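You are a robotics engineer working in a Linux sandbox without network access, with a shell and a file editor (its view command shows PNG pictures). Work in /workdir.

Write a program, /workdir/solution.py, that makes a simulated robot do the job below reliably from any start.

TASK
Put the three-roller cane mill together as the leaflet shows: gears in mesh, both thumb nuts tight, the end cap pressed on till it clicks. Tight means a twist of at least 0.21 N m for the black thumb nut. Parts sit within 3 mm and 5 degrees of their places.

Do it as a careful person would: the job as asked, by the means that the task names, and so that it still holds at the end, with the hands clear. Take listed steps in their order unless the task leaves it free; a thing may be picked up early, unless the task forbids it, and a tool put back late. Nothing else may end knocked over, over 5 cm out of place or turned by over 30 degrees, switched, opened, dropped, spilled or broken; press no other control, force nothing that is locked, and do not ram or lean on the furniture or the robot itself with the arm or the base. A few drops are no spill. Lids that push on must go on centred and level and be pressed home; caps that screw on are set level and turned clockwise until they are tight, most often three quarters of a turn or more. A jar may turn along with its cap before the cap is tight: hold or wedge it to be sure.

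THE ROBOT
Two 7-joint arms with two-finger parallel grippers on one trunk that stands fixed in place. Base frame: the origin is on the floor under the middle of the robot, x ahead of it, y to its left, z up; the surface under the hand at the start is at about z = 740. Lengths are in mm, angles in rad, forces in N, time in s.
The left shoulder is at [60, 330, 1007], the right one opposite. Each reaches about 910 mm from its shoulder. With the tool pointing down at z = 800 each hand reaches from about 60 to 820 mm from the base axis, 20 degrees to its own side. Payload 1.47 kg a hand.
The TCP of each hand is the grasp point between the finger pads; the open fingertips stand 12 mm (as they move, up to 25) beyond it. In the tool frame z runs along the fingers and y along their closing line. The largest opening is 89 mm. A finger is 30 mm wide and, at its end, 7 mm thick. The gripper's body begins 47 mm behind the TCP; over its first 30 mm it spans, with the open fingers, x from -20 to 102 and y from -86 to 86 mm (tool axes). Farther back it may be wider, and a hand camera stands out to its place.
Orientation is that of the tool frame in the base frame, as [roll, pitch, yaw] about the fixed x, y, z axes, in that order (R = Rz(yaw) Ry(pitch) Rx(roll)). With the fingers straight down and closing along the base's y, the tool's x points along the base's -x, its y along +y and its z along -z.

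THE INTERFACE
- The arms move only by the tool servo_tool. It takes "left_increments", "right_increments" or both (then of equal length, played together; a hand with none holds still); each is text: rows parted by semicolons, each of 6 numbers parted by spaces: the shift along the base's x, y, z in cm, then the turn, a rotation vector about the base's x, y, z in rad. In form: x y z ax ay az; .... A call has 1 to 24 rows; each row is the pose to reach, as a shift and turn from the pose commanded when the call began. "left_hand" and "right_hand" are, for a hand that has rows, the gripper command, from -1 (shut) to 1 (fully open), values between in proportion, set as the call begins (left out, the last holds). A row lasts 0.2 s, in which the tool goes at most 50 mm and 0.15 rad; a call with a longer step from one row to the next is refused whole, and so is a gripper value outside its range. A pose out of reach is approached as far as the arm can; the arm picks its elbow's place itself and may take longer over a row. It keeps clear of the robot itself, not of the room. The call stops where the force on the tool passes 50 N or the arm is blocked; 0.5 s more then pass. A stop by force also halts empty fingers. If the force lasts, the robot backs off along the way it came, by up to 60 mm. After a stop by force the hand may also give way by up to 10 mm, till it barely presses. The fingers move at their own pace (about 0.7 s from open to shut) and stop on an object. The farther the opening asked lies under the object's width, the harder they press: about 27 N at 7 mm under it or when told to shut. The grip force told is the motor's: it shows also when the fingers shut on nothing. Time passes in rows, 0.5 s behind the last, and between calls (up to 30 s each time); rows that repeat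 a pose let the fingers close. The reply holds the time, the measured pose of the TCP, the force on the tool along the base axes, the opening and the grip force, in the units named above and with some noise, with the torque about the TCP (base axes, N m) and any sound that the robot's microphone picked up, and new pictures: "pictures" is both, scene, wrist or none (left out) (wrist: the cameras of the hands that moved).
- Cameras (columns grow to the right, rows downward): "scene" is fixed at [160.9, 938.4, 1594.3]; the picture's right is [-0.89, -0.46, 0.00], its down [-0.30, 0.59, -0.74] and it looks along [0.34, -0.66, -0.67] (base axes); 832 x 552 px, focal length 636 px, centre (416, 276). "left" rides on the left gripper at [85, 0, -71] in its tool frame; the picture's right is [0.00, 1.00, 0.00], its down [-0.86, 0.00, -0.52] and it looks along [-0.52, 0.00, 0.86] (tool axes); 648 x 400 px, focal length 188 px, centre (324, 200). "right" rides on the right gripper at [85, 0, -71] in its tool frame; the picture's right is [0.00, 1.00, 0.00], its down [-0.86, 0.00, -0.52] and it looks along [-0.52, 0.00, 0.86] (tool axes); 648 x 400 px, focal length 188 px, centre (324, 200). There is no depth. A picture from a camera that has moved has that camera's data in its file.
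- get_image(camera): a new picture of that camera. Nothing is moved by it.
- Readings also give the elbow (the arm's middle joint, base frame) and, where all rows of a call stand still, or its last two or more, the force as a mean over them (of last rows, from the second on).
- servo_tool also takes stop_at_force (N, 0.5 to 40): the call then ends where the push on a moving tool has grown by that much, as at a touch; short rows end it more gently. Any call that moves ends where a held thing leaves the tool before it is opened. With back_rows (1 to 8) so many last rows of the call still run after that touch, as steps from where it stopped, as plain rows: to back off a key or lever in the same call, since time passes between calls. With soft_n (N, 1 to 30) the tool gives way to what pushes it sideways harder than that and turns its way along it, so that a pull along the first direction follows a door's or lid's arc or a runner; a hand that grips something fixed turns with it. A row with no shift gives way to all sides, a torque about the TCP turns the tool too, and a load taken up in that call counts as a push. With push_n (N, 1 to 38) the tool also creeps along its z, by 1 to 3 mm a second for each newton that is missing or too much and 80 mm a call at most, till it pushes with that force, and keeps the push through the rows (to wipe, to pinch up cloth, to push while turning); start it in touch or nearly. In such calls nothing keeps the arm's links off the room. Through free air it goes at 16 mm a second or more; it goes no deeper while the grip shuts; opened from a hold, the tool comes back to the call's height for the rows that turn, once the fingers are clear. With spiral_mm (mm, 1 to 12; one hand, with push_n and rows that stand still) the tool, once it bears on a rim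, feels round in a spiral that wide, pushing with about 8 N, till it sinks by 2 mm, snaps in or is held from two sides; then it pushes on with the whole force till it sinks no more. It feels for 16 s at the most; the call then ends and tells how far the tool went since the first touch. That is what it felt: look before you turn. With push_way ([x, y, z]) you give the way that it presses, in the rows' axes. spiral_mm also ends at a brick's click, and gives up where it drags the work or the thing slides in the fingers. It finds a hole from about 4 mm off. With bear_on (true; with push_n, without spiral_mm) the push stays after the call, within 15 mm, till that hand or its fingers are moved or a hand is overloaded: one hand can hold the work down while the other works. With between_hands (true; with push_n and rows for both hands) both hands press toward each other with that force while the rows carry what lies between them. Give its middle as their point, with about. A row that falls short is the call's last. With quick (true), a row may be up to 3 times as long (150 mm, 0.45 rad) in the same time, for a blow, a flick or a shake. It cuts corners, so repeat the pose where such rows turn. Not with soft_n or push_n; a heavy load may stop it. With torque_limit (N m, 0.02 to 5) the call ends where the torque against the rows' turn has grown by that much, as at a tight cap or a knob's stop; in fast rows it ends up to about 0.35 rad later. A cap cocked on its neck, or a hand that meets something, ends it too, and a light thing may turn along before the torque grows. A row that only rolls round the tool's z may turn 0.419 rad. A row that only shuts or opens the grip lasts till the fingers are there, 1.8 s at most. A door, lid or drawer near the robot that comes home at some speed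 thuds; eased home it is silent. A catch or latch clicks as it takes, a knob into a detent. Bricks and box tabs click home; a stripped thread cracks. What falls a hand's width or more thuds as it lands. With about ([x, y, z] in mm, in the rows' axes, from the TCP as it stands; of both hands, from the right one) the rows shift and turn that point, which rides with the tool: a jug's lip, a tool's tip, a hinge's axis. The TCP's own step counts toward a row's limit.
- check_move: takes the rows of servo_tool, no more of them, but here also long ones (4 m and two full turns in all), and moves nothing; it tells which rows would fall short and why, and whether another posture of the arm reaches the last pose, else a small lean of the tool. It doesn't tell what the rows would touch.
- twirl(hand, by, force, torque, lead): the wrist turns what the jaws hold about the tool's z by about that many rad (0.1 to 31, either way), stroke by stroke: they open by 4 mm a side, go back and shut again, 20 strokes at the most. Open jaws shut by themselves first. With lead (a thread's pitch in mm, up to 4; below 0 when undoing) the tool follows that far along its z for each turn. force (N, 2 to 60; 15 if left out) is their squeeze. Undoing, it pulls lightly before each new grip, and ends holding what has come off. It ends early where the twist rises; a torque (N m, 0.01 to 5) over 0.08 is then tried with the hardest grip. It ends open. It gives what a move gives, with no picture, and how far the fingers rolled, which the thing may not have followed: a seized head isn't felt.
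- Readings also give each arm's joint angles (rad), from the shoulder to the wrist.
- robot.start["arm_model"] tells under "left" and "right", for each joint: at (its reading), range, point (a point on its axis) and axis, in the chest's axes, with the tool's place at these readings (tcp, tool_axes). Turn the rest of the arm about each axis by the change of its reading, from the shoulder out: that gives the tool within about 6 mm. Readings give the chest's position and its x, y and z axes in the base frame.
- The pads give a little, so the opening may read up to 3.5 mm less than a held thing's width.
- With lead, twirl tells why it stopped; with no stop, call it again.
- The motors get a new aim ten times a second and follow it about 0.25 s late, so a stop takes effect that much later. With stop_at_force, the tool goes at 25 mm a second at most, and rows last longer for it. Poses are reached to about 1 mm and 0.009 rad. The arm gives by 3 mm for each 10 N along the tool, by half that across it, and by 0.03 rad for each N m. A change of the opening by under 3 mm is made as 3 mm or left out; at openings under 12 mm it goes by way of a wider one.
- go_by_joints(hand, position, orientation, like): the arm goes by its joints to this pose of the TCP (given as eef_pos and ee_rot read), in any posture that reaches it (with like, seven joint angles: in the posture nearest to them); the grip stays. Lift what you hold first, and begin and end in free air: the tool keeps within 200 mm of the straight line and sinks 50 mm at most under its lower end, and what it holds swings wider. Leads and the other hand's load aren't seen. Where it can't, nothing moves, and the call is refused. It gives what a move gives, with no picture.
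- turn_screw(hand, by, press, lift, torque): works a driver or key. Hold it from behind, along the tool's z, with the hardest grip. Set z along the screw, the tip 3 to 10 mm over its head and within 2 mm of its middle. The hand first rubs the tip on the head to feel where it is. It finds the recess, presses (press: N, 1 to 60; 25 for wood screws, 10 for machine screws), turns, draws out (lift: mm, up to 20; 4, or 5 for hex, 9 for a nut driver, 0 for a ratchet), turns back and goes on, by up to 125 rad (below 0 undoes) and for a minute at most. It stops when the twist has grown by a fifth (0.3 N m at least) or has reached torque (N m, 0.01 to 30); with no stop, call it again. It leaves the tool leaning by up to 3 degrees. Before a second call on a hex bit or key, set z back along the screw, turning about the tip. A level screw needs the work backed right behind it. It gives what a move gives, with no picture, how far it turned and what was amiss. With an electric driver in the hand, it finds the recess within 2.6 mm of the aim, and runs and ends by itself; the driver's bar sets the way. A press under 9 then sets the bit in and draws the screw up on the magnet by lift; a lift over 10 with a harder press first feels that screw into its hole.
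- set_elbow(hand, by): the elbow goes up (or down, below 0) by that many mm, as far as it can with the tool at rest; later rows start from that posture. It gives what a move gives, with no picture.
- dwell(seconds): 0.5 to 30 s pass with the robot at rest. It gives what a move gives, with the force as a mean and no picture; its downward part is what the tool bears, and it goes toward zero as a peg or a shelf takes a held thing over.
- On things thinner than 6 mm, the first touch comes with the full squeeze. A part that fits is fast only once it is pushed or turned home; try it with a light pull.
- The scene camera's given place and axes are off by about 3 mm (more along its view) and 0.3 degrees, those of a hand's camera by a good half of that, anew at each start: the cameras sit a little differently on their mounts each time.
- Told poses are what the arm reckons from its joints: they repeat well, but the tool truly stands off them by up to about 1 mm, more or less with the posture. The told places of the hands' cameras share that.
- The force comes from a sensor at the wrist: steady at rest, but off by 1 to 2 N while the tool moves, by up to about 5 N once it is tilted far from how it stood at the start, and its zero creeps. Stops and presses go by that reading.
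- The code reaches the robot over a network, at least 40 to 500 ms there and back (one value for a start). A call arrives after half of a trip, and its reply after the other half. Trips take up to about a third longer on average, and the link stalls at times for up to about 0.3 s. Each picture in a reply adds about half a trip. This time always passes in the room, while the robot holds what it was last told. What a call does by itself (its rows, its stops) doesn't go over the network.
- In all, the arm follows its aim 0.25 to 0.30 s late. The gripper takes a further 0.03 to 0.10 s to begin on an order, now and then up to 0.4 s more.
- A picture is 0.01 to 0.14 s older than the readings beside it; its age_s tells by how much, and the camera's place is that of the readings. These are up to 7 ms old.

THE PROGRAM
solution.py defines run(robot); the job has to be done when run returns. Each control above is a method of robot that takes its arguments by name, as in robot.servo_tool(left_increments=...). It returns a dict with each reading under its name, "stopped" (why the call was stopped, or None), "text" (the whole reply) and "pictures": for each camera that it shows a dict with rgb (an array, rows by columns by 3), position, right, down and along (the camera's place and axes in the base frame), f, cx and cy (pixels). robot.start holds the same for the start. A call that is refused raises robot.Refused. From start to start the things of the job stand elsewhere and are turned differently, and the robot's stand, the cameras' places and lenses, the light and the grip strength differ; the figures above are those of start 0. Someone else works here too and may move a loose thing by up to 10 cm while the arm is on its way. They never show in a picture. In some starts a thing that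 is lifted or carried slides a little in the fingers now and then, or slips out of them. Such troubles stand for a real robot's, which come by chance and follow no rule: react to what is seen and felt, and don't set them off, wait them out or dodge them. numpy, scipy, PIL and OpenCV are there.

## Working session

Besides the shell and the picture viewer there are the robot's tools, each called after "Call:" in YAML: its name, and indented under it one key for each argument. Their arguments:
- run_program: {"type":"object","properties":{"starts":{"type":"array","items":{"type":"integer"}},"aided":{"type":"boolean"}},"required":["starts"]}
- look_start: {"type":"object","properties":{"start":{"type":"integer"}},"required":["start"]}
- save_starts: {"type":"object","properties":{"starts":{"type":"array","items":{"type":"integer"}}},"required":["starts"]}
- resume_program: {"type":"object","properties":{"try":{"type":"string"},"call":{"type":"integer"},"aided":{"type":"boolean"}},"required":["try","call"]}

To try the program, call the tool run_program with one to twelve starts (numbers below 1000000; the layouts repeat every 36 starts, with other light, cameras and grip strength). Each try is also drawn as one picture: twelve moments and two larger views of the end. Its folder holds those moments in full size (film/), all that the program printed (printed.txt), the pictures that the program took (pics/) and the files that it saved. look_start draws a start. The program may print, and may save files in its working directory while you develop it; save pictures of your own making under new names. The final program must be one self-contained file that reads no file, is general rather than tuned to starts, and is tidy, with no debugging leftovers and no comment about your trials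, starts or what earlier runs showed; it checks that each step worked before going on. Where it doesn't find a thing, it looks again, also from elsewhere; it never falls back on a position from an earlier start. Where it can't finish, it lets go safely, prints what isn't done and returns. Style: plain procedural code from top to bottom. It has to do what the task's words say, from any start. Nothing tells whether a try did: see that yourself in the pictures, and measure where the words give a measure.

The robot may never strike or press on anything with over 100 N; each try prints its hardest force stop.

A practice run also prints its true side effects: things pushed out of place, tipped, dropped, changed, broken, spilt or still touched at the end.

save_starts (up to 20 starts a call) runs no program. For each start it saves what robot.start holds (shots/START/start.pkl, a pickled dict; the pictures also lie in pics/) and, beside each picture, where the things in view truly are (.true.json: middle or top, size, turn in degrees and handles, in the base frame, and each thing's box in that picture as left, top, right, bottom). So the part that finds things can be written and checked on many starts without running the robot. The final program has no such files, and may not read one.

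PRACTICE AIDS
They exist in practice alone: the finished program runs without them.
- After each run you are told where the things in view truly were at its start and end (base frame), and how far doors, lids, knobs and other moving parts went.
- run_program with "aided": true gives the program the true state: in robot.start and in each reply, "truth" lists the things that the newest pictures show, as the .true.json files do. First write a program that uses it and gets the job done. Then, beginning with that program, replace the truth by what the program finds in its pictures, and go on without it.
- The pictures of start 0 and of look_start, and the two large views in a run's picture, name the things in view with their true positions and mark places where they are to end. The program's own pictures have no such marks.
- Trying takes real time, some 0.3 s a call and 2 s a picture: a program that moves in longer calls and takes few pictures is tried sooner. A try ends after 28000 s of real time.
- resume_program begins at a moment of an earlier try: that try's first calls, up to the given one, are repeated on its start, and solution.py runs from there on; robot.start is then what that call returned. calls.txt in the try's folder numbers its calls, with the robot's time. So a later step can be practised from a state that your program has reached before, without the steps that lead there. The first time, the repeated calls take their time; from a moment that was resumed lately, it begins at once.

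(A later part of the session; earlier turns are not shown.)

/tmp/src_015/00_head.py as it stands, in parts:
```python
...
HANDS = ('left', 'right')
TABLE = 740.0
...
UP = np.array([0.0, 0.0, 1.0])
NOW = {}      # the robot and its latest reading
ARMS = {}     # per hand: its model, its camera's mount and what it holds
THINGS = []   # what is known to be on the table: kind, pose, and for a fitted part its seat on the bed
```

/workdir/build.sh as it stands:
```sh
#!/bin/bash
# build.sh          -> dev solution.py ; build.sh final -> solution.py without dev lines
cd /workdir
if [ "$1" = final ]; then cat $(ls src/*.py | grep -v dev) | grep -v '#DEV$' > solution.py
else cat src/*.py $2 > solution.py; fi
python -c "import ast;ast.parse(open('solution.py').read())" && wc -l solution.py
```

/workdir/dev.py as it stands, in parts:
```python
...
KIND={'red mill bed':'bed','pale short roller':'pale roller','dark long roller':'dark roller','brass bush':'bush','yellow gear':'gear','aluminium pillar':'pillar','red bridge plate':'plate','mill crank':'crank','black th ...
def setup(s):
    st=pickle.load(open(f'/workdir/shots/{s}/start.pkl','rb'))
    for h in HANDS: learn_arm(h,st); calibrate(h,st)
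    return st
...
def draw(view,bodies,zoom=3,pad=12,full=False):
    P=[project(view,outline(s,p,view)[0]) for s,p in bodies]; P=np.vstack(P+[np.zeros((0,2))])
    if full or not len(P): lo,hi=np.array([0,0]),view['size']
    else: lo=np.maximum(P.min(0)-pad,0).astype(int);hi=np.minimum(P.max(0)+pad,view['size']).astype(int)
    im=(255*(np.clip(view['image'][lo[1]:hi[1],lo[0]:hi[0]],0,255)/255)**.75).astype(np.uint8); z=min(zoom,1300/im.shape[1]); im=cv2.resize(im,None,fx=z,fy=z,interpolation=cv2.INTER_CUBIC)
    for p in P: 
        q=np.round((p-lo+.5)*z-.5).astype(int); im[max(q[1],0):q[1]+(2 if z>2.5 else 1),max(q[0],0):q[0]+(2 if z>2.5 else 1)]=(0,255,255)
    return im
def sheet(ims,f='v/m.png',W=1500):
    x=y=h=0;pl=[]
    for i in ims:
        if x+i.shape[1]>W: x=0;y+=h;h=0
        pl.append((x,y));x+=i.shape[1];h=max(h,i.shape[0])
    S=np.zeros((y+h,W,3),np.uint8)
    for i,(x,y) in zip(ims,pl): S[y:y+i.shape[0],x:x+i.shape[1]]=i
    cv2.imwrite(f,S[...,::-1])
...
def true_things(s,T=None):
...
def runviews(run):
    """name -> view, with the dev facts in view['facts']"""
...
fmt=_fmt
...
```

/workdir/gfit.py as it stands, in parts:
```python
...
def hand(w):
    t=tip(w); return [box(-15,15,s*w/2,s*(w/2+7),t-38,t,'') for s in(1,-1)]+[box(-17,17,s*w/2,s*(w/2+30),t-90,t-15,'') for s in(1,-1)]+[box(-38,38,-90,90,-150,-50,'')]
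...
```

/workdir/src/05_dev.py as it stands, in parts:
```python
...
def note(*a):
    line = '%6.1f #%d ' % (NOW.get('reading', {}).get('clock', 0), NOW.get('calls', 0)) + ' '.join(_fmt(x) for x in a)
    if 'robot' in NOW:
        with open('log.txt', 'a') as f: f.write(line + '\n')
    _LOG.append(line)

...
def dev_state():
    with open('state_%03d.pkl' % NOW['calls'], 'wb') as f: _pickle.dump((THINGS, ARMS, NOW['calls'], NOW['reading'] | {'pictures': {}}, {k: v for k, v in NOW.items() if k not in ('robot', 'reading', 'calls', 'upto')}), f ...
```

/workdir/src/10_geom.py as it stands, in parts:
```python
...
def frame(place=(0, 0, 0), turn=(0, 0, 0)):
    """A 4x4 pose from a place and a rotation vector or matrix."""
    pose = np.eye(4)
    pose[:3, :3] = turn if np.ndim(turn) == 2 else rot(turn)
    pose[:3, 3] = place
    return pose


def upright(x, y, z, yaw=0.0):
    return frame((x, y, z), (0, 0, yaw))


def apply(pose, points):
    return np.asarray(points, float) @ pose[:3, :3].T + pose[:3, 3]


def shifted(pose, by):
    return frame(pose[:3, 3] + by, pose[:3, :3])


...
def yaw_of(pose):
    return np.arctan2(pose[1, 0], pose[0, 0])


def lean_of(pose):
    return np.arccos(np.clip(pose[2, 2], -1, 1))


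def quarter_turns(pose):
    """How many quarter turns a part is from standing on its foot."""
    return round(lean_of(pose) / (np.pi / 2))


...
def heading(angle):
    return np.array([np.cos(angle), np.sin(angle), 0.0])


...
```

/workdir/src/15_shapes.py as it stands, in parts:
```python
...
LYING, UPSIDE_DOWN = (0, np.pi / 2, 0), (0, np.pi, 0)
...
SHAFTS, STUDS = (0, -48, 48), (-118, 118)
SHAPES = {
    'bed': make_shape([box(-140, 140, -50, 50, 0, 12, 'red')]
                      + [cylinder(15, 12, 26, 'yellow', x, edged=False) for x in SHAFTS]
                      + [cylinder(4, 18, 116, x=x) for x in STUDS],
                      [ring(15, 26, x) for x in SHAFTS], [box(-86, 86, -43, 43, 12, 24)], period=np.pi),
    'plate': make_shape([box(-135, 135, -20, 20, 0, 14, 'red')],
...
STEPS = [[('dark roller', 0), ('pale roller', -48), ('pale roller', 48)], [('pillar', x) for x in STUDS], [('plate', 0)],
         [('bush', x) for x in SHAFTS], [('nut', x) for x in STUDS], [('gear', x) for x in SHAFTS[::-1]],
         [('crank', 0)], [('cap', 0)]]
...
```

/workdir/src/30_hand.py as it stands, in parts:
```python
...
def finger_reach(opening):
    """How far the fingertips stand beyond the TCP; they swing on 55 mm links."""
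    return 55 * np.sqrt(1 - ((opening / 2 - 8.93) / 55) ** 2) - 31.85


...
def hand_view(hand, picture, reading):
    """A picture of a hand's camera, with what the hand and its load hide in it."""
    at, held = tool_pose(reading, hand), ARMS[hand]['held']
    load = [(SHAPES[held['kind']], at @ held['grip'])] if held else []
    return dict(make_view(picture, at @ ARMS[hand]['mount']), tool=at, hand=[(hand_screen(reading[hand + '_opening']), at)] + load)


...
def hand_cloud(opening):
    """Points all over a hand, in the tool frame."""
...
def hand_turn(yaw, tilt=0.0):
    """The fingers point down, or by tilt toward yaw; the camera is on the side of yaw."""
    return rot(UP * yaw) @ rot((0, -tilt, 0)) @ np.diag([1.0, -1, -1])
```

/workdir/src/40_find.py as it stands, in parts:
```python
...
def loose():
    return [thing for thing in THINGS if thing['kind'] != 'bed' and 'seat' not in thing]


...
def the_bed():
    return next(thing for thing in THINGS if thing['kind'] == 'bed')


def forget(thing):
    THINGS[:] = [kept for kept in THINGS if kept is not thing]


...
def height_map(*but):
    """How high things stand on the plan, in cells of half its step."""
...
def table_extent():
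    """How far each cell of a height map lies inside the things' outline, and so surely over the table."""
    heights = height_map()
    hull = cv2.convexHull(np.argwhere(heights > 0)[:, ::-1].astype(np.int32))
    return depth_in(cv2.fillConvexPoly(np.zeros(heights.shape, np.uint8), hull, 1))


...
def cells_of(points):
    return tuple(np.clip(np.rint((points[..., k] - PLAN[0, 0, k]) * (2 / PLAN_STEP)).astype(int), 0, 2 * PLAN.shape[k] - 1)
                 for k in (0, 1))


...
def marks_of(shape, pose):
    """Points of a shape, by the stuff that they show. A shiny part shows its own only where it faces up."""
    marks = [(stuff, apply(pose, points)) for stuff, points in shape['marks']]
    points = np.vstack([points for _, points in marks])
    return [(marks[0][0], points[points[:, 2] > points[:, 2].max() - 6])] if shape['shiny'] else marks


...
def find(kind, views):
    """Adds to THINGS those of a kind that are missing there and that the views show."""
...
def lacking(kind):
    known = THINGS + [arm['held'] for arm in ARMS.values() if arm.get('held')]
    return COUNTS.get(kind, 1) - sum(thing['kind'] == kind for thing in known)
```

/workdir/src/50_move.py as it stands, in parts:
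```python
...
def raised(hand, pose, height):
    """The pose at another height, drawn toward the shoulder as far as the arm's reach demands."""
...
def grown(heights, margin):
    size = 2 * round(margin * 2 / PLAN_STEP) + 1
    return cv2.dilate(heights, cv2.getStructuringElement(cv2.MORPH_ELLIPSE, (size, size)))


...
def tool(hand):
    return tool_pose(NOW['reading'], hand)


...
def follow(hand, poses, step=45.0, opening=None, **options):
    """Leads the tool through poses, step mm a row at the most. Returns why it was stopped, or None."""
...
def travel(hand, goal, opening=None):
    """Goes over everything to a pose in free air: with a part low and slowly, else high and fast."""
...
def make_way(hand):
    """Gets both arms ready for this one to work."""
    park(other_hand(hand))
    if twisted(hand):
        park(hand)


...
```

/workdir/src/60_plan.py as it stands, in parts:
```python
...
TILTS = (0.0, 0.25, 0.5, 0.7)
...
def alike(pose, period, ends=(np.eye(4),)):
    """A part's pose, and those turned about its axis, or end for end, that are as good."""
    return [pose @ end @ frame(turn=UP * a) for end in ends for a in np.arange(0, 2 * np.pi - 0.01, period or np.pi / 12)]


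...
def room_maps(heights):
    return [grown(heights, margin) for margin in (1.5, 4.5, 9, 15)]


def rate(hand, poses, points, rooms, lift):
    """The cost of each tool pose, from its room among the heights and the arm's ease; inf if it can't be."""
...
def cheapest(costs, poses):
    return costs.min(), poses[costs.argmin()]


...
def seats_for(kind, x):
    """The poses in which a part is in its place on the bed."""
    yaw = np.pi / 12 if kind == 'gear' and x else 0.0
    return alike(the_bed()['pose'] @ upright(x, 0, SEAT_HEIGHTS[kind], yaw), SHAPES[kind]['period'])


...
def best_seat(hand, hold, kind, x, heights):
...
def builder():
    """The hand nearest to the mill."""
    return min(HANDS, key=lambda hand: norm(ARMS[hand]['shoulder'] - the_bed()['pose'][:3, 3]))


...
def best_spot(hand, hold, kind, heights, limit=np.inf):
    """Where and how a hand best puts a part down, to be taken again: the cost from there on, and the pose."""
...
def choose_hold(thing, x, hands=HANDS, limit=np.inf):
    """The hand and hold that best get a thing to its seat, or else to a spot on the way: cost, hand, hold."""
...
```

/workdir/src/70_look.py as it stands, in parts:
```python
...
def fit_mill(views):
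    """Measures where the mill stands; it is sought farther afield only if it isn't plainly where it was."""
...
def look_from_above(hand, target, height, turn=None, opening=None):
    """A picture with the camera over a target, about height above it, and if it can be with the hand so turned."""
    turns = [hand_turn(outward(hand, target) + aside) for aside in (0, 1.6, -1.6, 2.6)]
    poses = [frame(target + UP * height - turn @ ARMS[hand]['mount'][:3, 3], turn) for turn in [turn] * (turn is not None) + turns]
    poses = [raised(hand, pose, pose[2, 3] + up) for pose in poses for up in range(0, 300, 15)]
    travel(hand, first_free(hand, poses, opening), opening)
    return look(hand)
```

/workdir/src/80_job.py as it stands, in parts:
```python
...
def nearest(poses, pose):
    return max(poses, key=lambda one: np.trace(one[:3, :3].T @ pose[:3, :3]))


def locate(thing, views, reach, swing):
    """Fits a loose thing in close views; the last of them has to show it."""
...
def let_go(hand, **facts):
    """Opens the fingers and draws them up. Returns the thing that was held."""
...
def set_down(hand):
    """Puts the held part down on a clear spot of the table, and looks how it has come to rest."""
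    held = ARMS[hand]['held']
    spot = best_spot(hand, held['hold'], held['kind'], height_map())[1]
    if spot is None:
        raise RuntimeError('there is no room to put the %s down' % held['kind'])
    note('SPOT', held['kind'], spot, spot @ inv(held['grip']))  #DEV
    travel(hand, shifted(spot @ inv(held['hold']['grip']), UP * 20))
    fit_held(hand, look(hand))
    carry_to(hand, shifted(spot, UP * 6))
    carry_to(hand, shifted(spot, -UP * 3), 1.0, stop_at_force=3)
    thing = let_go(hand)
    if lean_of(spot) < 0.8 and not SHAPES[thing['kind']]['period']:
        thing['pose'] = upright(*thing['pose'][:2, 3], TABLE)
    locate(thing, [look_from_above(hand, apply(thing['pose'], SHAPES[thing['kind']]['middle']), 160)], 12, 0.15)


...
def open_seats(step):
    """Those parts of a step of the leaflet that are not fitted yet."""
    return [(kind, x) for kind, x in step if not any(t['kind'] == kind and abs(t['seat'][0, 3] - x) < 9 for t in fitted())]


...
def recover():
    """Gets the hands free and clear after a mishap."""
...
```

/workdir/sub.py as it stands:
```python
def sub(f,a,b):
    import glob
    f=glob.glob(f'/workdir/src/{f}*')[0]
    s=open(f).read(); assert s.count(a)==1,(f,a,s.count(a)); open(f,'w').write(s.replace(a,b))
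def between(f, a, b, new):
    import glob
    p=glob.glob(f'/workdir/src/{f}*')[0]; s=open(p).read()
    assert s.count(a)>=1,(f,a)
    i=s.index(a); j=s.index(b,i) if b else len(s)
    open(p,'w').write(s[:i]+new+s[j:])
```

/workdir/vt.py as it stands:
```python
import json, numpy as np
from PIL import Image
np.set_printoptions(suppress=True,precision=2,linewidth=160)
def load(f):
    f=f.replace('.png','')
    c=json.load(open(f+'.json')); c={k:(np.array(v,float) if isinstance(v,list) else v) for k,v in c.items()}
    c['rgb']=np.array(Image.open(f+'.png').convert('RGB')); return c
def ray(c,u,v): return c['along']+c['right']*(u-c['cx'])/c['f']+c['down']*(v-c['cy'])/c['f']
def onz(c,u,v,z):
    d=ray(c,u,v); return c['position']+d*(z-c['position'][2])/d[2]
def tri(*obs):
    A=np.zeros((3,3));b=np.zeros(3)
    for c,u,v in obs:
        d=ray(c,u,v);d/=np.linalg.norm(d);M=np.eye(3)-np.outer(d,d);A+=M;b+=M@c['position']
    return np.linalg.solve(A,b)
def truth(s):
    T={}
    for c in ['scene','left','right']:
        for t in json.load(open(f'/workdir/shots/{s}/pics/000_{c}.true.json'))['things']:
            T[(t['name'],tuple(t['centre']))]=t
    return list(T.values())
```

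```bash
cd /workdir; ./lg 018_start2 'STEP|TROUBLE|find crank|view . crank|resurvey crank|SPOT|held|left the tool|SEATED' 230
```

```text
1097.8 #389 TROUBLE no crank is found that a hand can take
1129.3 #401 find crank [((0.48),[522.0,-9.0,757.0],1),((0.32),[538.0,-2.0,757.0],1),((0.32),[490.0,110.0,752.0],1),((0.26),[512.0,68.0,755.0],1),((0.24),[482.0,103.0,755.0],1)]
1129.3 #401 TROUBLE no crank is found that a hand can take
1182.4 #421 resurvey crank 0.56
1182.4 #421 STEP crank 0 cost 32.97 left 4.50 <520.6 -10.0 758.0|90.0 1.8 117.6>
1193.4 #424 view 1 crank <520.9 -7.9 757.0|90.0 0.6 118.1> [0.37,2.11,-0.94] like 0.55 0.66
1195.8 #426 view 2 crank <521.2 -9.1 755.7|90.0 1.4 117.9> [0.26,-1.11,-1.37] like 0.45 0.47
1200.2 #429 held fresh crank change [0.09,-0.16,-0.0] [0.09,0.34,0.21] share 0.46 edges 0.46
1201.7 #430 SPOT crank <472.8 78.5 754.9|90.0 1.5 135.0> <418.2 191.2 768.6|178.6 -30.2 45.6>
1205.2 #431 L 13 <427.2 183.0 790.5|177.2 -30.3 44.5> err [8.86,-8.45,2.08] F [-0.4,-0.3,1.6] op 15.10 0.00 stopped in row 11 (left hand): the held thing left the tool; the commanded pose is now the measured one 
1205.2 #431 TROUBLE the crank slipped out of the fingers
1235.5 #443 find crank [((0.46),[487.0,69.0,755.0],1),((0.33),[422.0,179.0,751.0],1),((0.33),[501.0,81.0,755.0],1),((0.29),[494.0,73.0,739.0],0),((0.26),[407.0,167.0,759.0],1)]
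1235.5 #443 TROUBLE no crank is found that a hand can take
1288.6 #463 resurvey crank 0.54
1288.6 #463 STEP crank 0 cost 31.56 left 4.25 <487.4 68.8 756.4|90.0 2.5 133.4>
1299.3 #466 view 1 crank <487.9 69.0 755.7|90.0 0.7 133.5> [0.55,0.16,-0.71] like 0.55 0.66
1303.1 #468 view 2 crank <488.1 68.8 755.4|90.0 1.4 133.7> [0.17,-0.23,-0.35] like 0.36 0.23
1307.6 #471 held fresh crank change [-0.13,-0.06,-0.07] [0.19,0.25,0.24] share 0.57 edges 0.59
1309.0 #472 SPOT crank <438.5 128.1 741.3|0.0 5.0 75.0> <453.6 250.1 777.8|169.8 -59.4 -5.9>
1317.3 #475 held  crank change [-0.13,0.01,0.2] [-0.03,-1.5,-0.38] share 0.22 edges 0.18
1327.5 #481 view 1 crank <446.7 124.0 741.0|-0.4 5.7 78.2> [8.16,-4.03,0.91] like 0.05 0.02
1327.5 #481 TROUBLE the crank is not where it was
1357.7 #492 find crank [((0.46),[463.0,123.0,743.0],0),((0.46),[463.0,123.0,743.0],0),((0.29),[479.0,126.0,754.0],1),((0.29),[458.0,126.0,755.0],1),((0.28),[489.0,236.0,740.0],0)]
1357.7 #492 STEP crank 0 cost 3.80 left 0.00 <462.6 122.7 742.9|0.0 5.0 77.9>
1372.1 #494 view 1 crank <461.7 121.7 742.4|0.0 5.4 78.2> [-0.91,-0.93,-0.51] like 0.69 0.77
1374.6 #496 view 2 crank <461.7 121.8 742.2|0.0 5.3 78.2> [0.03,0.09,-0.21] like 0.65 0.66
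1379.5 #499 held fresh crank change [0.31,-0.06,-0.09] [-0.09,-0.12,-0.19] share 0.67 edges 0.53
1381.3 #500 L 3 <469.1 154.3 781.1|180.0 -5.7 -101.9> err [0.1,-1.1,0.3] F [-0.3,-0.1,3.3] op 7.50 0.10 stopped in row 3 (left hand): the held thing left the tool; the commanded pose is now the measured one 
1381.3 #500 TROUBLE the crank slipped out of the fingers
1438.8 #523 find crank [((0.54),[462.0,121.0,743.0],0),((0.54),[462.0,121.0,743.0],0),((0.37),[486.0,234.0,736.0],0),((0.36),[475.0,129.0,757.0],1),((0.35),[449.0,131.0,753.0],1)]
1438.8 #523 STEP crank 0 cost 3.79 left 0.00 <462.2 120.8 743.0|0.0 4.7 78.4>
1457.4 #525 view 1 crank <462.0 120.0 742.4|-0.0 5.3 78.3> [-0.22,-0.77,-0.67] like 0.70 0.74
1460.1 #527 view 2 crank <462.0 120.0 742.5|-0.0 5.6 78.3> [-0.0,0.02,0.07] like 0.62 0.60
1465.1 #530 held fresh crank change [0.08,0.12,-0.07] [-0.03,-0.12,0.16] share 0.70 edges 0.55
1478.5 #534 held  crank change [0.05,0.1,-0.33] [0.11,0.23,0.04] share 0.73 edges 0.62
1481.8 #536 held  crank change [0.02,0.06,-0.22] [0.06,0.17,0.04] share 0.71 edges 0.62
1493.2 #544 SEATED crank [0.2,-0.09,5.67] -0.04 share 0.55 edges [0.46] colour 0.51
1493.2 #544 STEP cap 0 cost 9.02 right 0.00 <560.3 -326.1 740.4|0.0 0.0 0.0>
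1511.5 #552 held fresh cap change [-0.34,-0.06,0.03] [-0.01,-0.0,-0.0] share 0.69 edges 0.46
1512.9 #553 SPOT cap <493.0 -9.0 740.0|0.0 0.0 15.0> <493.1 -9.0 767.0|179.9 -0.3 14.8>
1520.2 #556 held  cap change [-0.03,0.03,0.11] [-0.0,-0.01,0.0] share 0.75 edges 0.52
1528.7 #562 STEP cap 0 cost 0.04 left 0.00 <492.9 -8.8 740.3|0.0 0.0 0.0>
1550.0 #571 held fresh cap change [0.38,0.08,0.02] [-0.01,-0.0,-0.0] share 0.58 edges 0.39
1558.9 #575 held  cap change [0.03,-0.01,0.02] [-0.01,0.01,-0.0] share 0.73 edges 0.55
1561.3 #577 held  cap change [0.02,-0.05,0.15] [0.01,0.02,-0.0] share 0.77 edges 0.42
1575.4 #585 SEATED cap [0.02,-0.2,1.59] -0.00 share 0.72 edges [0.56] colour 1.00
```

View /workdir/runs/018_start2/film.png

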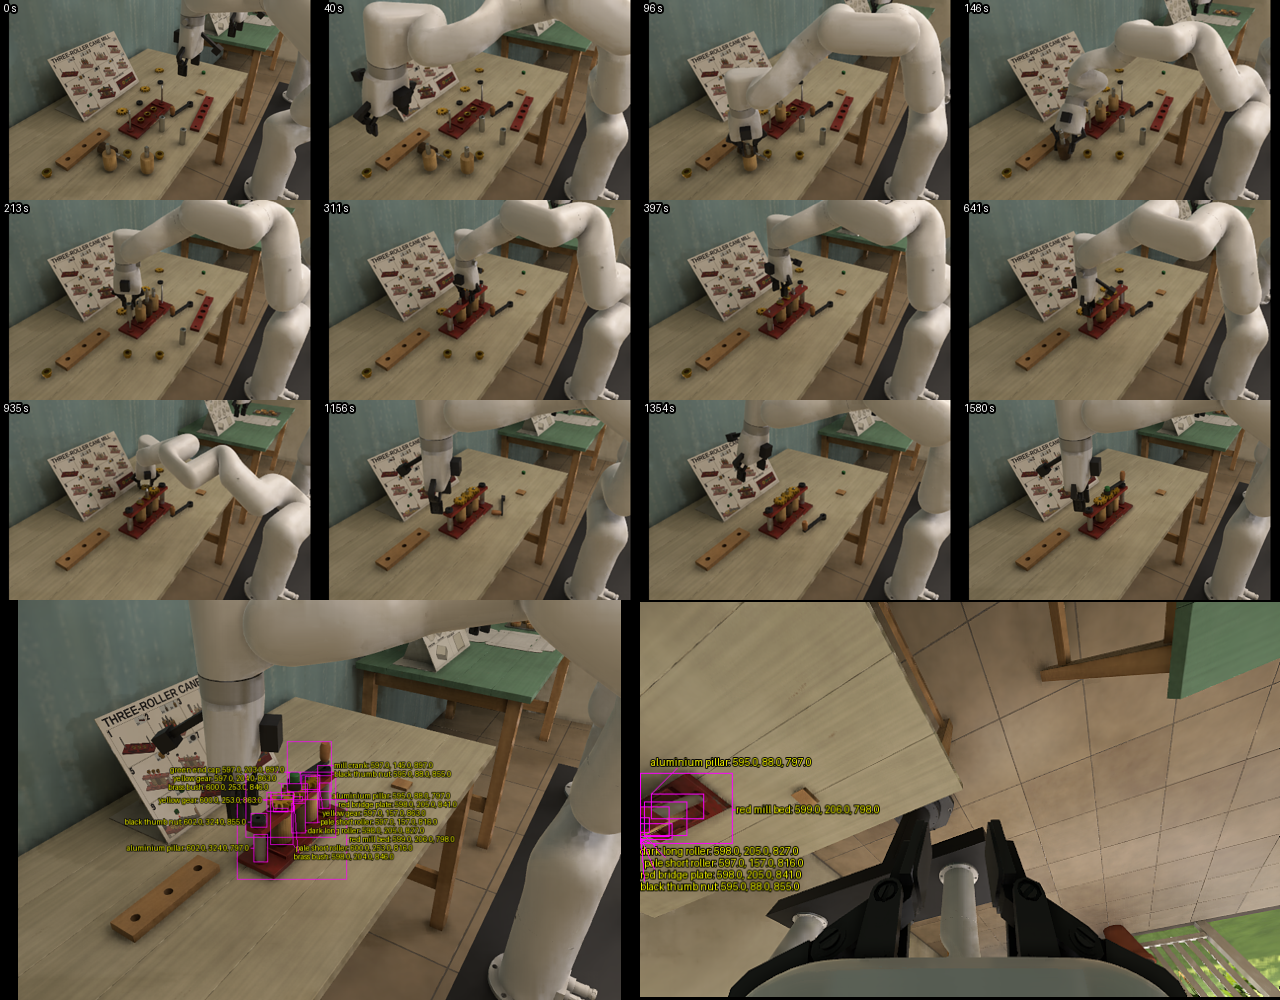

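```bash
cd /workdir && cat > tplan.py <<'EOF'
from dev import *
KIND['wooden roller holder']='rack'
def layout(s):
    st=setup(s); NOW['reading']=st; THINGS.clear()
    for t in true_things(s):
        k=t['kind']; p=t['pose']
        if p is None: 
            sh=SHAPES[k]; p=frame(t['centre'],UP*(t['yaw']+np.pi/2))@frame(turn=LYING)@frame(-sh['middle'])
        THINGS.append(dict(kind=k,pose=p))
    V=[hand_view(h,st['pictures'][h],st) for h in HANDS]
    for k in SHAPES:
        if lacking(k): find(k,V)
    NOW['table']=table_extent(); bed=the_bed(); bed['pose']=nearest(alike(bed['pose'],np.pi),upright(0,0,0,-np.pi/2))
def dry(s):
    out=[]
    for step in STEPS:
        for _ in range(8):
            if not open_seats(step): break
            wanted=dict(open_seats(step)[::-1]); cost,thing=np.inf,None
            for one in sorted(loose(), key=lambda t: quarter_turns(t['pose'])):
                plan = choose_hold(one, wanted[one['kind']], limit=cost) if one['kind'] in wanted else (np.inf,)
                if plan[0] < cost: cost, hand, hold, thing = *plan, one
            if thing is None:
                k,x=list(wanted.items())[0]; out.append('NO-%s%d'%(k,x)); c=[t for t in loose() if t['kind']==k]
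                if c: forget(c[0])
                seat=seats_for(k,x)[0]
            else:
                k=thing['kind']; x=wanted[k]; forget(thing); c,seat=best_seat(hand,hold,k,x,height_map())
                if c==np.inf:
                    p=best_spot(hand,hold,k,height_map())[1]; THINGS.append(dict(kind=k,pose=p)); out.append('(%s %s %.0f)'%(k,hand[0],cost))
                    if _==7: out.append('LOOP')
                    continue
                if cost>5: out.append('%s %s %.0f'%(k,hand[0],cost))
            THINGS.append(dict(kind=k,pose=seat,seat=inv(the_bed()['pose'])@seat))
    return out
if __name__=='__main__':
  for s in map(int,sys.argv[1:]):
    t0=time.time(); layout(s); miss_=[k for k in SHAPES if lacking(k)]; b=the_bed()['pose']
    far=max(norm((apply(b,[x,0,0])-ARMS[builder()]['shoulder'])[:2]) for x in STUDS)
    print(s,fmt(b)[:14],'%.0f'%np.degrees(yaw_of(b)),builder()[0],'far %.0f'%far,'unseen',miss_,' '.join(dry(s)),'%.0fs'%(time.time()-t0),flush=True)
EOF
(timeout 570 python tplan.py $(seq 0 2 35) > /tmp/a.txt 2>&1 & timeout 570 python tplan.py $(seq 1 2 35) > /tmp/b.txt 2>&1; wait; cat /tmp/a.txt /tmp/b.txt | sort -n | cut -c1-260)
```

```text
0 <607.0 176.0 7 -87 l far 616 unseen [] (gear r 9) (gear r 9) 9s
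1 <617.0 52.0 74 -7 l far 735 unseen [] (nut r 9) (nut l 8) (nut l 8) (nut l 8) (nut l 8) (nut l 8) (nut l 8) LOOP (crank l 11) (crank l 9) (crank l 9) (crank l 9) (crank l 9) (crank l 9) (crank l 9) (crank l 9) LOOP 18s
2 <599.0 206.0 7 -92 l far 587 unseen [] NO-dark roller0 (bush l 10) (gear l 10) (gear r 11) crank l 7 (cap r 9) 12s
3 <532.0 103.0 7 -89 l far 586 unseen []  7s
4 <593.0 194.0 7 -89 l far 592 unseen [] (pale roller l 15) (gear r 12) (cap r 9) 12s
5 <577.0 124.0 7 -80 l far 627 unseen ['block'] (bush l 11) (gear r 9) (gear r 12) 11s
6 <540.0 250.0 7 -90 l far 519 unseen ['block'] (pale roller l 14) (gear r 9) crank l 5 11s
7 <531.0 297.0 7 -96 l far 491 unseen ['leaflet'] (crank r 10) 8s
8 <537.0 124.0 7 -86 l far 583 unseen [] (nut l 10) (cap r 11) 7s
9 <583.0 158.0 7 -94 l far 591 unseen [] (dark roller l 13) (nut r 12) (gear r 9) (cap l 10) 8s
10 <640.0 256.0 7 -107 l far 616 unseen ['block'] (dark roller l 31) (dark roller l 15) (pale roller l 39) (pale roller l 14) (bush l 10) (gear r 9) (gear r 9) crank l 5 14s
11 <507.0 126.0 7 -90 l far 551 unseen [] (pale roller l 15) NO-plate0 (nut r 11) 8s
12 <618.0 141.0 7 -89 l far 639 unseen [] (nut l 12) (gear r 10) (crank r 14) (cap r 9) 9s
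13 <527.0 230.0 7 -92 l far 512 unseen ['block'] crank l 5 7s
14 <698.0 256.0 7 -175 l far 758 unseen ['block'] (pale roller l 14) (nut l 8) (nut l 10) (nut l 8) (nut l 8) (nut l 8) (nut l 8) (nut l 8) (nut l 8) LOOP (gear r 9) 14s
15 <476.0 287.0 7 -90 l far 446 unseen [] crank l 5 6s
16 <549.0 172.0 7 -82 l far 575 unseen [] (gear r 9) (gear r 9) 9s
17 <568.0 264.0 7 -84 l far 552 unseen [] (bush l 10) (gear l 10) (gear r 9) 10s
18 <535.0 151.0 7 -89 l far 562 unseen ['block']  6s
19 <540.0 250.0 7 -90 l far 519 unseen ['rack'] (gear r 12) (gear r 9) (cap r 11) 13s
20 <547.0 204.0 7 -86 l far 552 unseen [] NO-dark roller0 (bush l 10) (gear r 9) 7s
21 <549.0 242.0 7 -90 l far 531 unseen ['leaflet'] (cap r 9) 8s
22 <583.0 207.0 7 -91 l far 574 unseen [] (nut r 11) (gear r 9) (crank r 11) 10s
23 <543.0 277.0 7 -90 l far 512 unseen ['rack'] (gear r 11) (gear r 9) 11s
24 <603.0 78.0 74 -85 l far 665 unseen ['block'] (gear r 9) 9s
25 <532.0 228.0 7 -91 l far 519 unseen [] (crank r 11) 8s
26 <609.0 273.0 7 -78 l far 599 unseen [] (dark roller l 14) NO-plate0 (gear r 12) (crank r 11) (cap l 11) 11s
27 <583.0 143.0 7 -92 l far 602 unseen [] (gear r 9) (gear r 9) (cap r 9) 10s
28 <410.0 179.0 7 -90 l far 441 unseen ['block'] plate l 5 8s
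29 <631.0 216.0 7 -89 l far 618 unseen [] plate l 11 (bush l 10) (bush l 12) (nut l 10) (nut r 9) (gear r 9) (gear r 9) (gear r 10) 17s
30 <530.0 131.0 7 -15 l far 627 unseen [] (nut r 9) 8s
31 <590.0 250.0 7 -90 l far 566 unseen ['block'] (pale roller l 14) (bush l 10) (nut r 9) (gear l 10) (gear r 9) crank l 6 (cap l 15) 16s
32 <529.0 265.0 7 -96 l far 492 unseen ['block'] (gear r 9) (cap r 11) 10s
33 <581.0 293.0 7 -92 l far 540 unseen [] (gear r 9) crank l 5 9s
34 <609.0 279.0 7 -47 l far 644 unseen [] (gear r 9) (gear r 12) 9s
35 <589.0 206.0 7 -92 l far 578 unseen [] (gear r 11) (gear r 10) 10s
```

```bash
cd /workdir && cat >> src/60_plan.py <<'EOF'


def free_slides(thing):
    """The shifts, shortest first, by which a thing can slide over the table and meet nothing."""
    points = apply(thing['pose'], SHAPES[thing['kind']]['cloud'][::3])
    taken, middle, slides = grown(height_map(thing), 4) > 0, points.mean(0), []
    for by in (length * heading(a) for length in (15, 30, 45, 65, 90) for a in np.arange(0, 6.2, np.pi / 8)):
        met = [taken[cells_of(points + by * k)].sum() for k in np.linspace(0, 1, 7)]
        if max(met) == met[0] and not met[-1] and NOW['table'][cells_of(middle + by)] >= min(20, NOW['table'][cells_of(middle)]):
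            slides.append(by)
    return slides


def best_press(thing, by):
    """How shut fingertips best bear on the middle of a thing all through a slide: cost, hand and pose."""
    shape, rooms = SHAPES[thing['kind']], room_maps(height_map())
    points, middle = apply(thing['pose'], shape['cloud']), marks_of(shape, thing['pose'])[0][1].mean(0)
    middle[2] = points[norm((points - middle)[:, :2], axis=1) < 18, 2].max() + 2
    poses = [frame(middle + UP * 15 * np.sin(tilt), hand_turn(yaw, tilt)) @ frame(-UP * finger_reach(0))
             for tilt in TILTS[:3] for yaw in np.arange(0, 6.2, np.pi / 12)]
    leans, presses = 8 * np.array([np.pi - lean_of(pose) for pose in poses]), []
    for hand in HANDS:
        ends = rate(hand, [shifted(pose, by) for pose in poses], hand_cloud(0), room_maps(height_map(thing)), 30)
        cost, pose = cheapest(np.maximum(rate(hand, poses, hand_cloud(0), rooms, 30), ends) + leans, poses)
        presses.append((cost, hand, pose))
    return min(presses, key=lambda press: press[0])
EOF
cat > /tmp/e.py <<'EOF'
from sub import *
sub('80',"""    thing = let_go(hand)
    if lean_of(spot) < 0.8 and not SHAPES[thing['kind']]['period']:
        thing['pose'] = upright(*thing['pose'][:2, 3], TABLE)
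    locate(thing, [look_from_above(hand, apply(thing['pose'], SHAPES[thing['kind']]['middle']), 160)], 12, 0.15)
""","""    find_anew(hand, let_go(hand))


def find_anew(hand, thing):
    \"\"\"Looks where a loose thing that was just let go has come to rest.\"\"\"
    view = look_from_above(hand, apply(thing['pose'], SHAPES[thing['kind']]['middle']), 180, None, 60)
    forget(thing)
    find(thing['kind'], [view])
    if lacking(thing['kind']):
        raise RuntimeError('the %s is not where it was left' % thing['kind'])


def slide(thing, by, force):
    \"\"\"Slides a thing over the table under shut fingertips. Returns the hand that did it.\"\"\"
    _, hand, pose = best_press(thing, by)
    make_way(hand)
    travel(hand, shifted(pose, UP * 25), 0)
    if not follow(hand, [shifted(pose, -UP * 10)], 3, stop_at_force=3):
        raise RuntimeError('the fingers missed the %s' % thing['kind'])
    follow(hand, [tool(hand)] * 10 + [shifted(tool(hand), by)], 8, push_n=force, push_way=[0, 0, -1])
    follow(hand, [raised(hand, tool(hand), tool(hand)[2, 3] + 30)], 10)
    thing['pose'] = shifted(thing['pose'], by)
    return hand
""")
EOF
PYTHONPATH=. python /tmp/e.py
cat > /tmp/drag.py <<'EOF'

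def assemble():
    dev_state()
    bed = the_bed()
    def far(by): return max(norm((apply(bed['pose'], [x, 0, 0]) + by - ARMS[builder()]['shoulder'])[:2]) for x in STUDS)
    if far(0) > 700:
        for force in (20, 34):
            S = [b for b in free_slides(bed) if norm(b) < 50]
            by = min(S, key=far); note('DRAG bed', by, bed['pose'], force)
            hand = slide(bed, by, force)
            fit_mill([look_from_above(hand, bed['pose'][:3, 3], 200, None, 60)])
    for kind in ('plate', 'crank', 'pale roller', 'dark roller', 'gear', 'bush'):
        for thing in [t for t in loose() if t['kind'] == kind and ('roller' not in kind or quarter_turns(t['pose']))][:1]:
            try:
                S = [b for b in free_slides(thing) if norm(b) < 50]
                if not S: note('no slides', kind); continue
                by = S[-1]; note('DRAG', kind, by, thing['pose'], best_press(thing, by)[0])
                if best_press(thing, by)[0] == np.inf: continue
                hand = slide(thing, by, 12)
                find_anew(hand, thing); note('AFTER', THINGS[-1]['kind'], THINGS[-1]['pose'])
            except RuntimeError as e: note('TROUBLE', e); recover()
EOF
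./build.sh dev /tmp/drag.py; cat > t.py <<'EOF'
from tplan import *
for s in (1,14,11,26):
    layout(s)
    for t in THINGS:
        if t['kind'] in('bed','plate'):
            S=free_slides(t); print(s,t['kind'],fmt(t['pose']),len(S),[(round(norm(b)),round(np.degrees(np.arctan2(b[1],b[0])))) for b in S if norm(b)>40][:30], S and best_press(t,S[-1])[:2])
EOF
python t.py
```

```text
1759 solution.py
1 bed <617.0 52.0 740.0|0.0 0.0 -7.0> 53 [(45, 0), (45, 23), (45, 45), (45, 68), (45, 90), (45, 112), (45, 135), (45, 158), (45, 180), (45, -158), (45, -135), (45, -113), (45, -67), (45, -45), (45, -23), (65, 45), (65, 135), (65, 158), (65, 180), (65, -158), (65, -45)] (np.float64(0.1206557543062159), 'left')
1 plate <576.0 210.0 740.0|0.0 0.0 -173.0> 71 [(45, 0), (45, 23), (45, 45), (45, 68), (45, 90), (45, 112), (45, 135), (45, 158), (45, 180), (45, -158), (45, -135), (45, -113), (45, -90), (45, -67), (45, -45), (45, -23), (65, 0), (65, 23), (65, 45), (65, 68), (65, 90), (65, 112), (65, 135), (65, 158), (65, 180), (65, -158), (65, -135), (65, -45), (65, -23), (90, 0)] (np.float64(0.12486461975011022), 'left')
14 bed <698.0 256.0 740.0|0.0 0.0 -175.0> 44 [(45, 0), (45, 23), (45, 45), (45, 68), (45, 90), (45, 112), (45, 135), (45, -23), (65, 45), (65, 68), (65, 90), (65, 112)] (np.float64(0.12883248766357078), 'left')
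14 plate <502.0 226.0 740.0|0.0 0.0 -86.0> 36 [(45, 68), (45, 90), (45, -113), (45, -67), (65, 68), (65, 90), (90, 90)] (np.float64(0.3315498830105698), 'left')
11 bed <507.0 126.0 740.0|0.0 0.0 -90.0> 41 [(45, 0), (45, 23), (45, 45), (45, 68), (45, 90), (45, 112), (45, -113), (45, -90), (45, -67), (45, -45), (45, -23), (65, 45), (65, 68), (65, 90)] (np.float64(0.12939868695373186), 'right')
11 plate <415.0 150.0 740.0|0.0 0.0 -90.0> 36 [(45, 90), (45, 112), (45, 135), (45, -113), (45, -90), (65, 90), (65, 112), (65, -90), (90, 90), (90, 112)] (np.float64(0.11535934017049268), 'right')
26 bed <609.0 273.0 740.0|0.0 0.0 -78.0> 50 [(45, 0), (45, 23), (45, 45), (45, 68), (45, 90), (45, 112), (45, 135), (45, 158), (45, 180), (45, -158), (45, -135), (45, -113), (45, -45), (45, -23), (65, 135), (65, 158), (65, -135), (65, -45)] (np.float64(0.08659129934845423), 'left')
26 plate <741.0 284.0 740.0|0.0 0.0 97.0> 30 [(45, 90), (45, 112), (45, 135), (45, 158), (45, 180), (45, -158), (45, -135), (45, -113), (45, -90), (65, 112), (65, 135)] (np.float64(0.35642309623884094), 'left')
```

```bash
cd /workdir && grep -h "NUT\|TWIRL\|PULL" runs/017_start[49]/log.txt | cut -c1-330; grep -h -B1 "NUT turned" runs/017_start[26]/log.txt | cut -c1-200; python - <<'EOF'
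from tplan import *
layout(14); print(ARMS['left']['limits'])
EOF
```

```text
 480.4 #224 NUT touch [0.31, -0.6, 5.22]
 484.0 #225 NUT turned [2.8, 1.31, 4.52] [1.5, 2.1, 5.9]
 486.0 #226 PULL [-0.1, 0.0, 0.0] [5.4, 1.0, -2.4]
 551.3 #228 TWIRL <591.4 312.6 878.5|179.6 -0.1 164.1> [2.2, -0.42, 1.52] 47.30 None fingers rolled: 17.628 | strokes: 7
 612.2 #229 TWIRL <591.8 312.4 875.8|179.8 0.2 163.8> [2.74, -0.75, -1.18] 47.30 None fingers rolled: 15.708 | strokes: 6
 636.8 #230 TWIRL <591.6 312.7 874.5|-180.0 0.4 -125.8> [2.75, -0.7, -2.48] 47.30 the twist at the wrist rose to the torque asked for fingers rolled: 2.321 | strokes: 3
 678.2 #251 NUT touch [-0.24, 0.04, 5.29]
 681.8 #252 NUT turned [0.13, 2.59, 4.79] [-0.5, 2.2, 4.7]
 684.5 #253 PULL [0.0, 0.0, 0.0] [2.5, 3.5, -0.2]
 749.6 #255 TWIRL <594.8 76.0 879.3|179.5 0.1 -130.8> [1.78, 2.14, 1.97] 47.60 None fingers rolled: 17.279 | strokes: 7
 810.9 #256 TWIRL <595.3 76.1 875.3|179.8 0.5 -131.4> [2.53, 2.29, -2.02] 48.10 None fingers rolled: 15.708 | strokes: 6
 844.2 #257 TWIRL <594.5 75.4 874.6|-179.2 -0.4 30.4> [-0.08, 0.94, -2.73] 47.30 the twist at the wrist rose to the torque asked for fingers rolled: 3.194 | strokes: 4
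1211.3 #441 PULL [-1.6, 0.1, 0.5] [1.1, -0.2, -1.4]
 733.0 #320 NUT touch [-0.04, -0.53, 5.49]
 736.7 #321 NUT turned [2.79, 0.02, 4.49] [4.0, -1.1, 4.0]
 738.8 #322 PULL [0.0, 0.0, 0.0] [2.7, -1.0, -0.4]
 802.7 #324 TWIRL <590.5 275.5 878.0|-180.0 0.6 -170.1> [2.46, -1.87, 1.09] 48.00 None fingers rolled: 16.581 | strokes: 6
 864.1 #325 TWIRL <590.2 275.9 875.7|-179.5 0.6 -170.0> [2.17, -1.71, -1.21] 46.10 None fingers rolled: 15.708 | strokes: 6
 898.9 #326 TWIRL <590.6 275.9 874.2|179.2 -0.7 10.9> [1.72, -2.04, -2.72] 47.20 the twist at the wrist rose to the torque asked for fingers rolled: 4.049 | strokes: 4
 977.5 #365 NUT touch [0.34, -1.39, 5.44]
 981.1 #366 NUT turned [0.42, -0.21, 4.74] [-1.0, -1.0, 5.1]
 983.7 #367 PULL [0.0, 0.0, 0.0] [0.1, -1.1, 0.6]
1049.0 #369 TWIRL <574.2 40.3 877.6|179.9 0.6 149.9> [1.37, -0.81, 1.04] 46.70 None fingers rolled: 18.326 | strokes: 7
1111.0 #370 TWIRL <574.4 40.9 874.7|-179.0 0.3 149.8> [1.18, -0.61, -1.86] 46.10 None fingers rolled: 15.708 | strokes: 6
1134.9 #371 TWIRL <574.3 41.3 873.9|179.8 -0.7 -100.4> [0.9, -0.69, -2.65] 46.70 the twist at the wrist rose to the torque asked for fingers rolled: 1.885 | strokes: 3
1490.3 #548 PULL [-1.3, -0.1, 0.9] [0.0, -0.7, -3.2]
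 508.5 #233   follow left 15 <601.4 324.6 882.8|-179.7 0.9 -41.9> err [-0.17, 2.46, -0.6] F [-4.8, 5.9, 4.6] op 31.70 26.90 q [0.3, 0.3, -0.3, 1.9, 0.1, 1.0, -0.8]  
 508.5 #233 NUT turned [-0.57, 3.83, 6.85] [-4.8, 5.9, 4.6]
--
 708.8 #259   follow right 15 <597.2 87.6 881.9|-180.0 1.0 2.7> err [-1.05, 0.75, -0.3] F [-1.6, 0.4, 4.1] op 32.00 22.60 q [0.8, 0.9, -0.2, 1.0, 0.2, 1.3, 0.5]  
 708.8 #259 NUT turned [-1.29, 0.36, 5.81] [-1.6, 0.4, 4.1]
--
 522.6 #230   follow left 15 <540.5 368.8 881.8|179.3 0.5 -86.4> err [-0.66, -1.25, -1.0] F [-3.6, -1.7, 5.1] op 31.50 27.20 q [-0.1, 0.2, 0.1, 2.1, -0.0, 0.9, -1.6]  
 522.6 #230 NUT turned [-0.15, -0.97, 5.51] [-3.6, -1.7, 5.1]
--
 730.0 #256   follow right 15 <537.7 131.8 879.1|-179.9 0.6 3.7> err [-2.47, 2.33, -0.4] F [-4.7, -4.9, 3.6] op 30.90 26.50 q [0.9, 0.8, -0.3, 1.2, 0.2, 1.2, 0.6]  
 730.0 #256 NUT turned [-1.15, -0.33, 5.55] [-4.7, -4.9, 3.6]
[[-3.05  3.05]
 [-2.02  2.06]
 [-3.05  3.05]
 [-0.05  3.16]
 [-3.05  3.05]
 [-1.66  3.11]
 [-3.05  3.05]]
```

```bash
cd /workdir && cat > t.py <<'EOF'
from dev import *
V=runviews('017_start6'); ims=[]
for k in sorted(V):
    v=V[k]; c=[t for t in v['facts']['things'] if t['kind']=='crank' and 'seat' not in t]
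    if c and norm(v['eye'][:2]-c[0]['pose'][:2,3])<130 and k>300: ims.append(draw(v,[(SHAPES['crank'],c[0]['pose'])],2,60)); print(k,fmt(c[0]['pose']))
sheet(ims[-2:])
EOF
python t.py
```

```text
332 <428.1 3.6 741.1|0.1 0.4 -101.1>
338 <428.1 3.6 741.1|0.1 0.4 -101.1>
362 <428.1 3.6 741.1|0.1 0.4 -101.1>
364 <427.9 5.2 741.7|0.1 1.3 -101.2>
```

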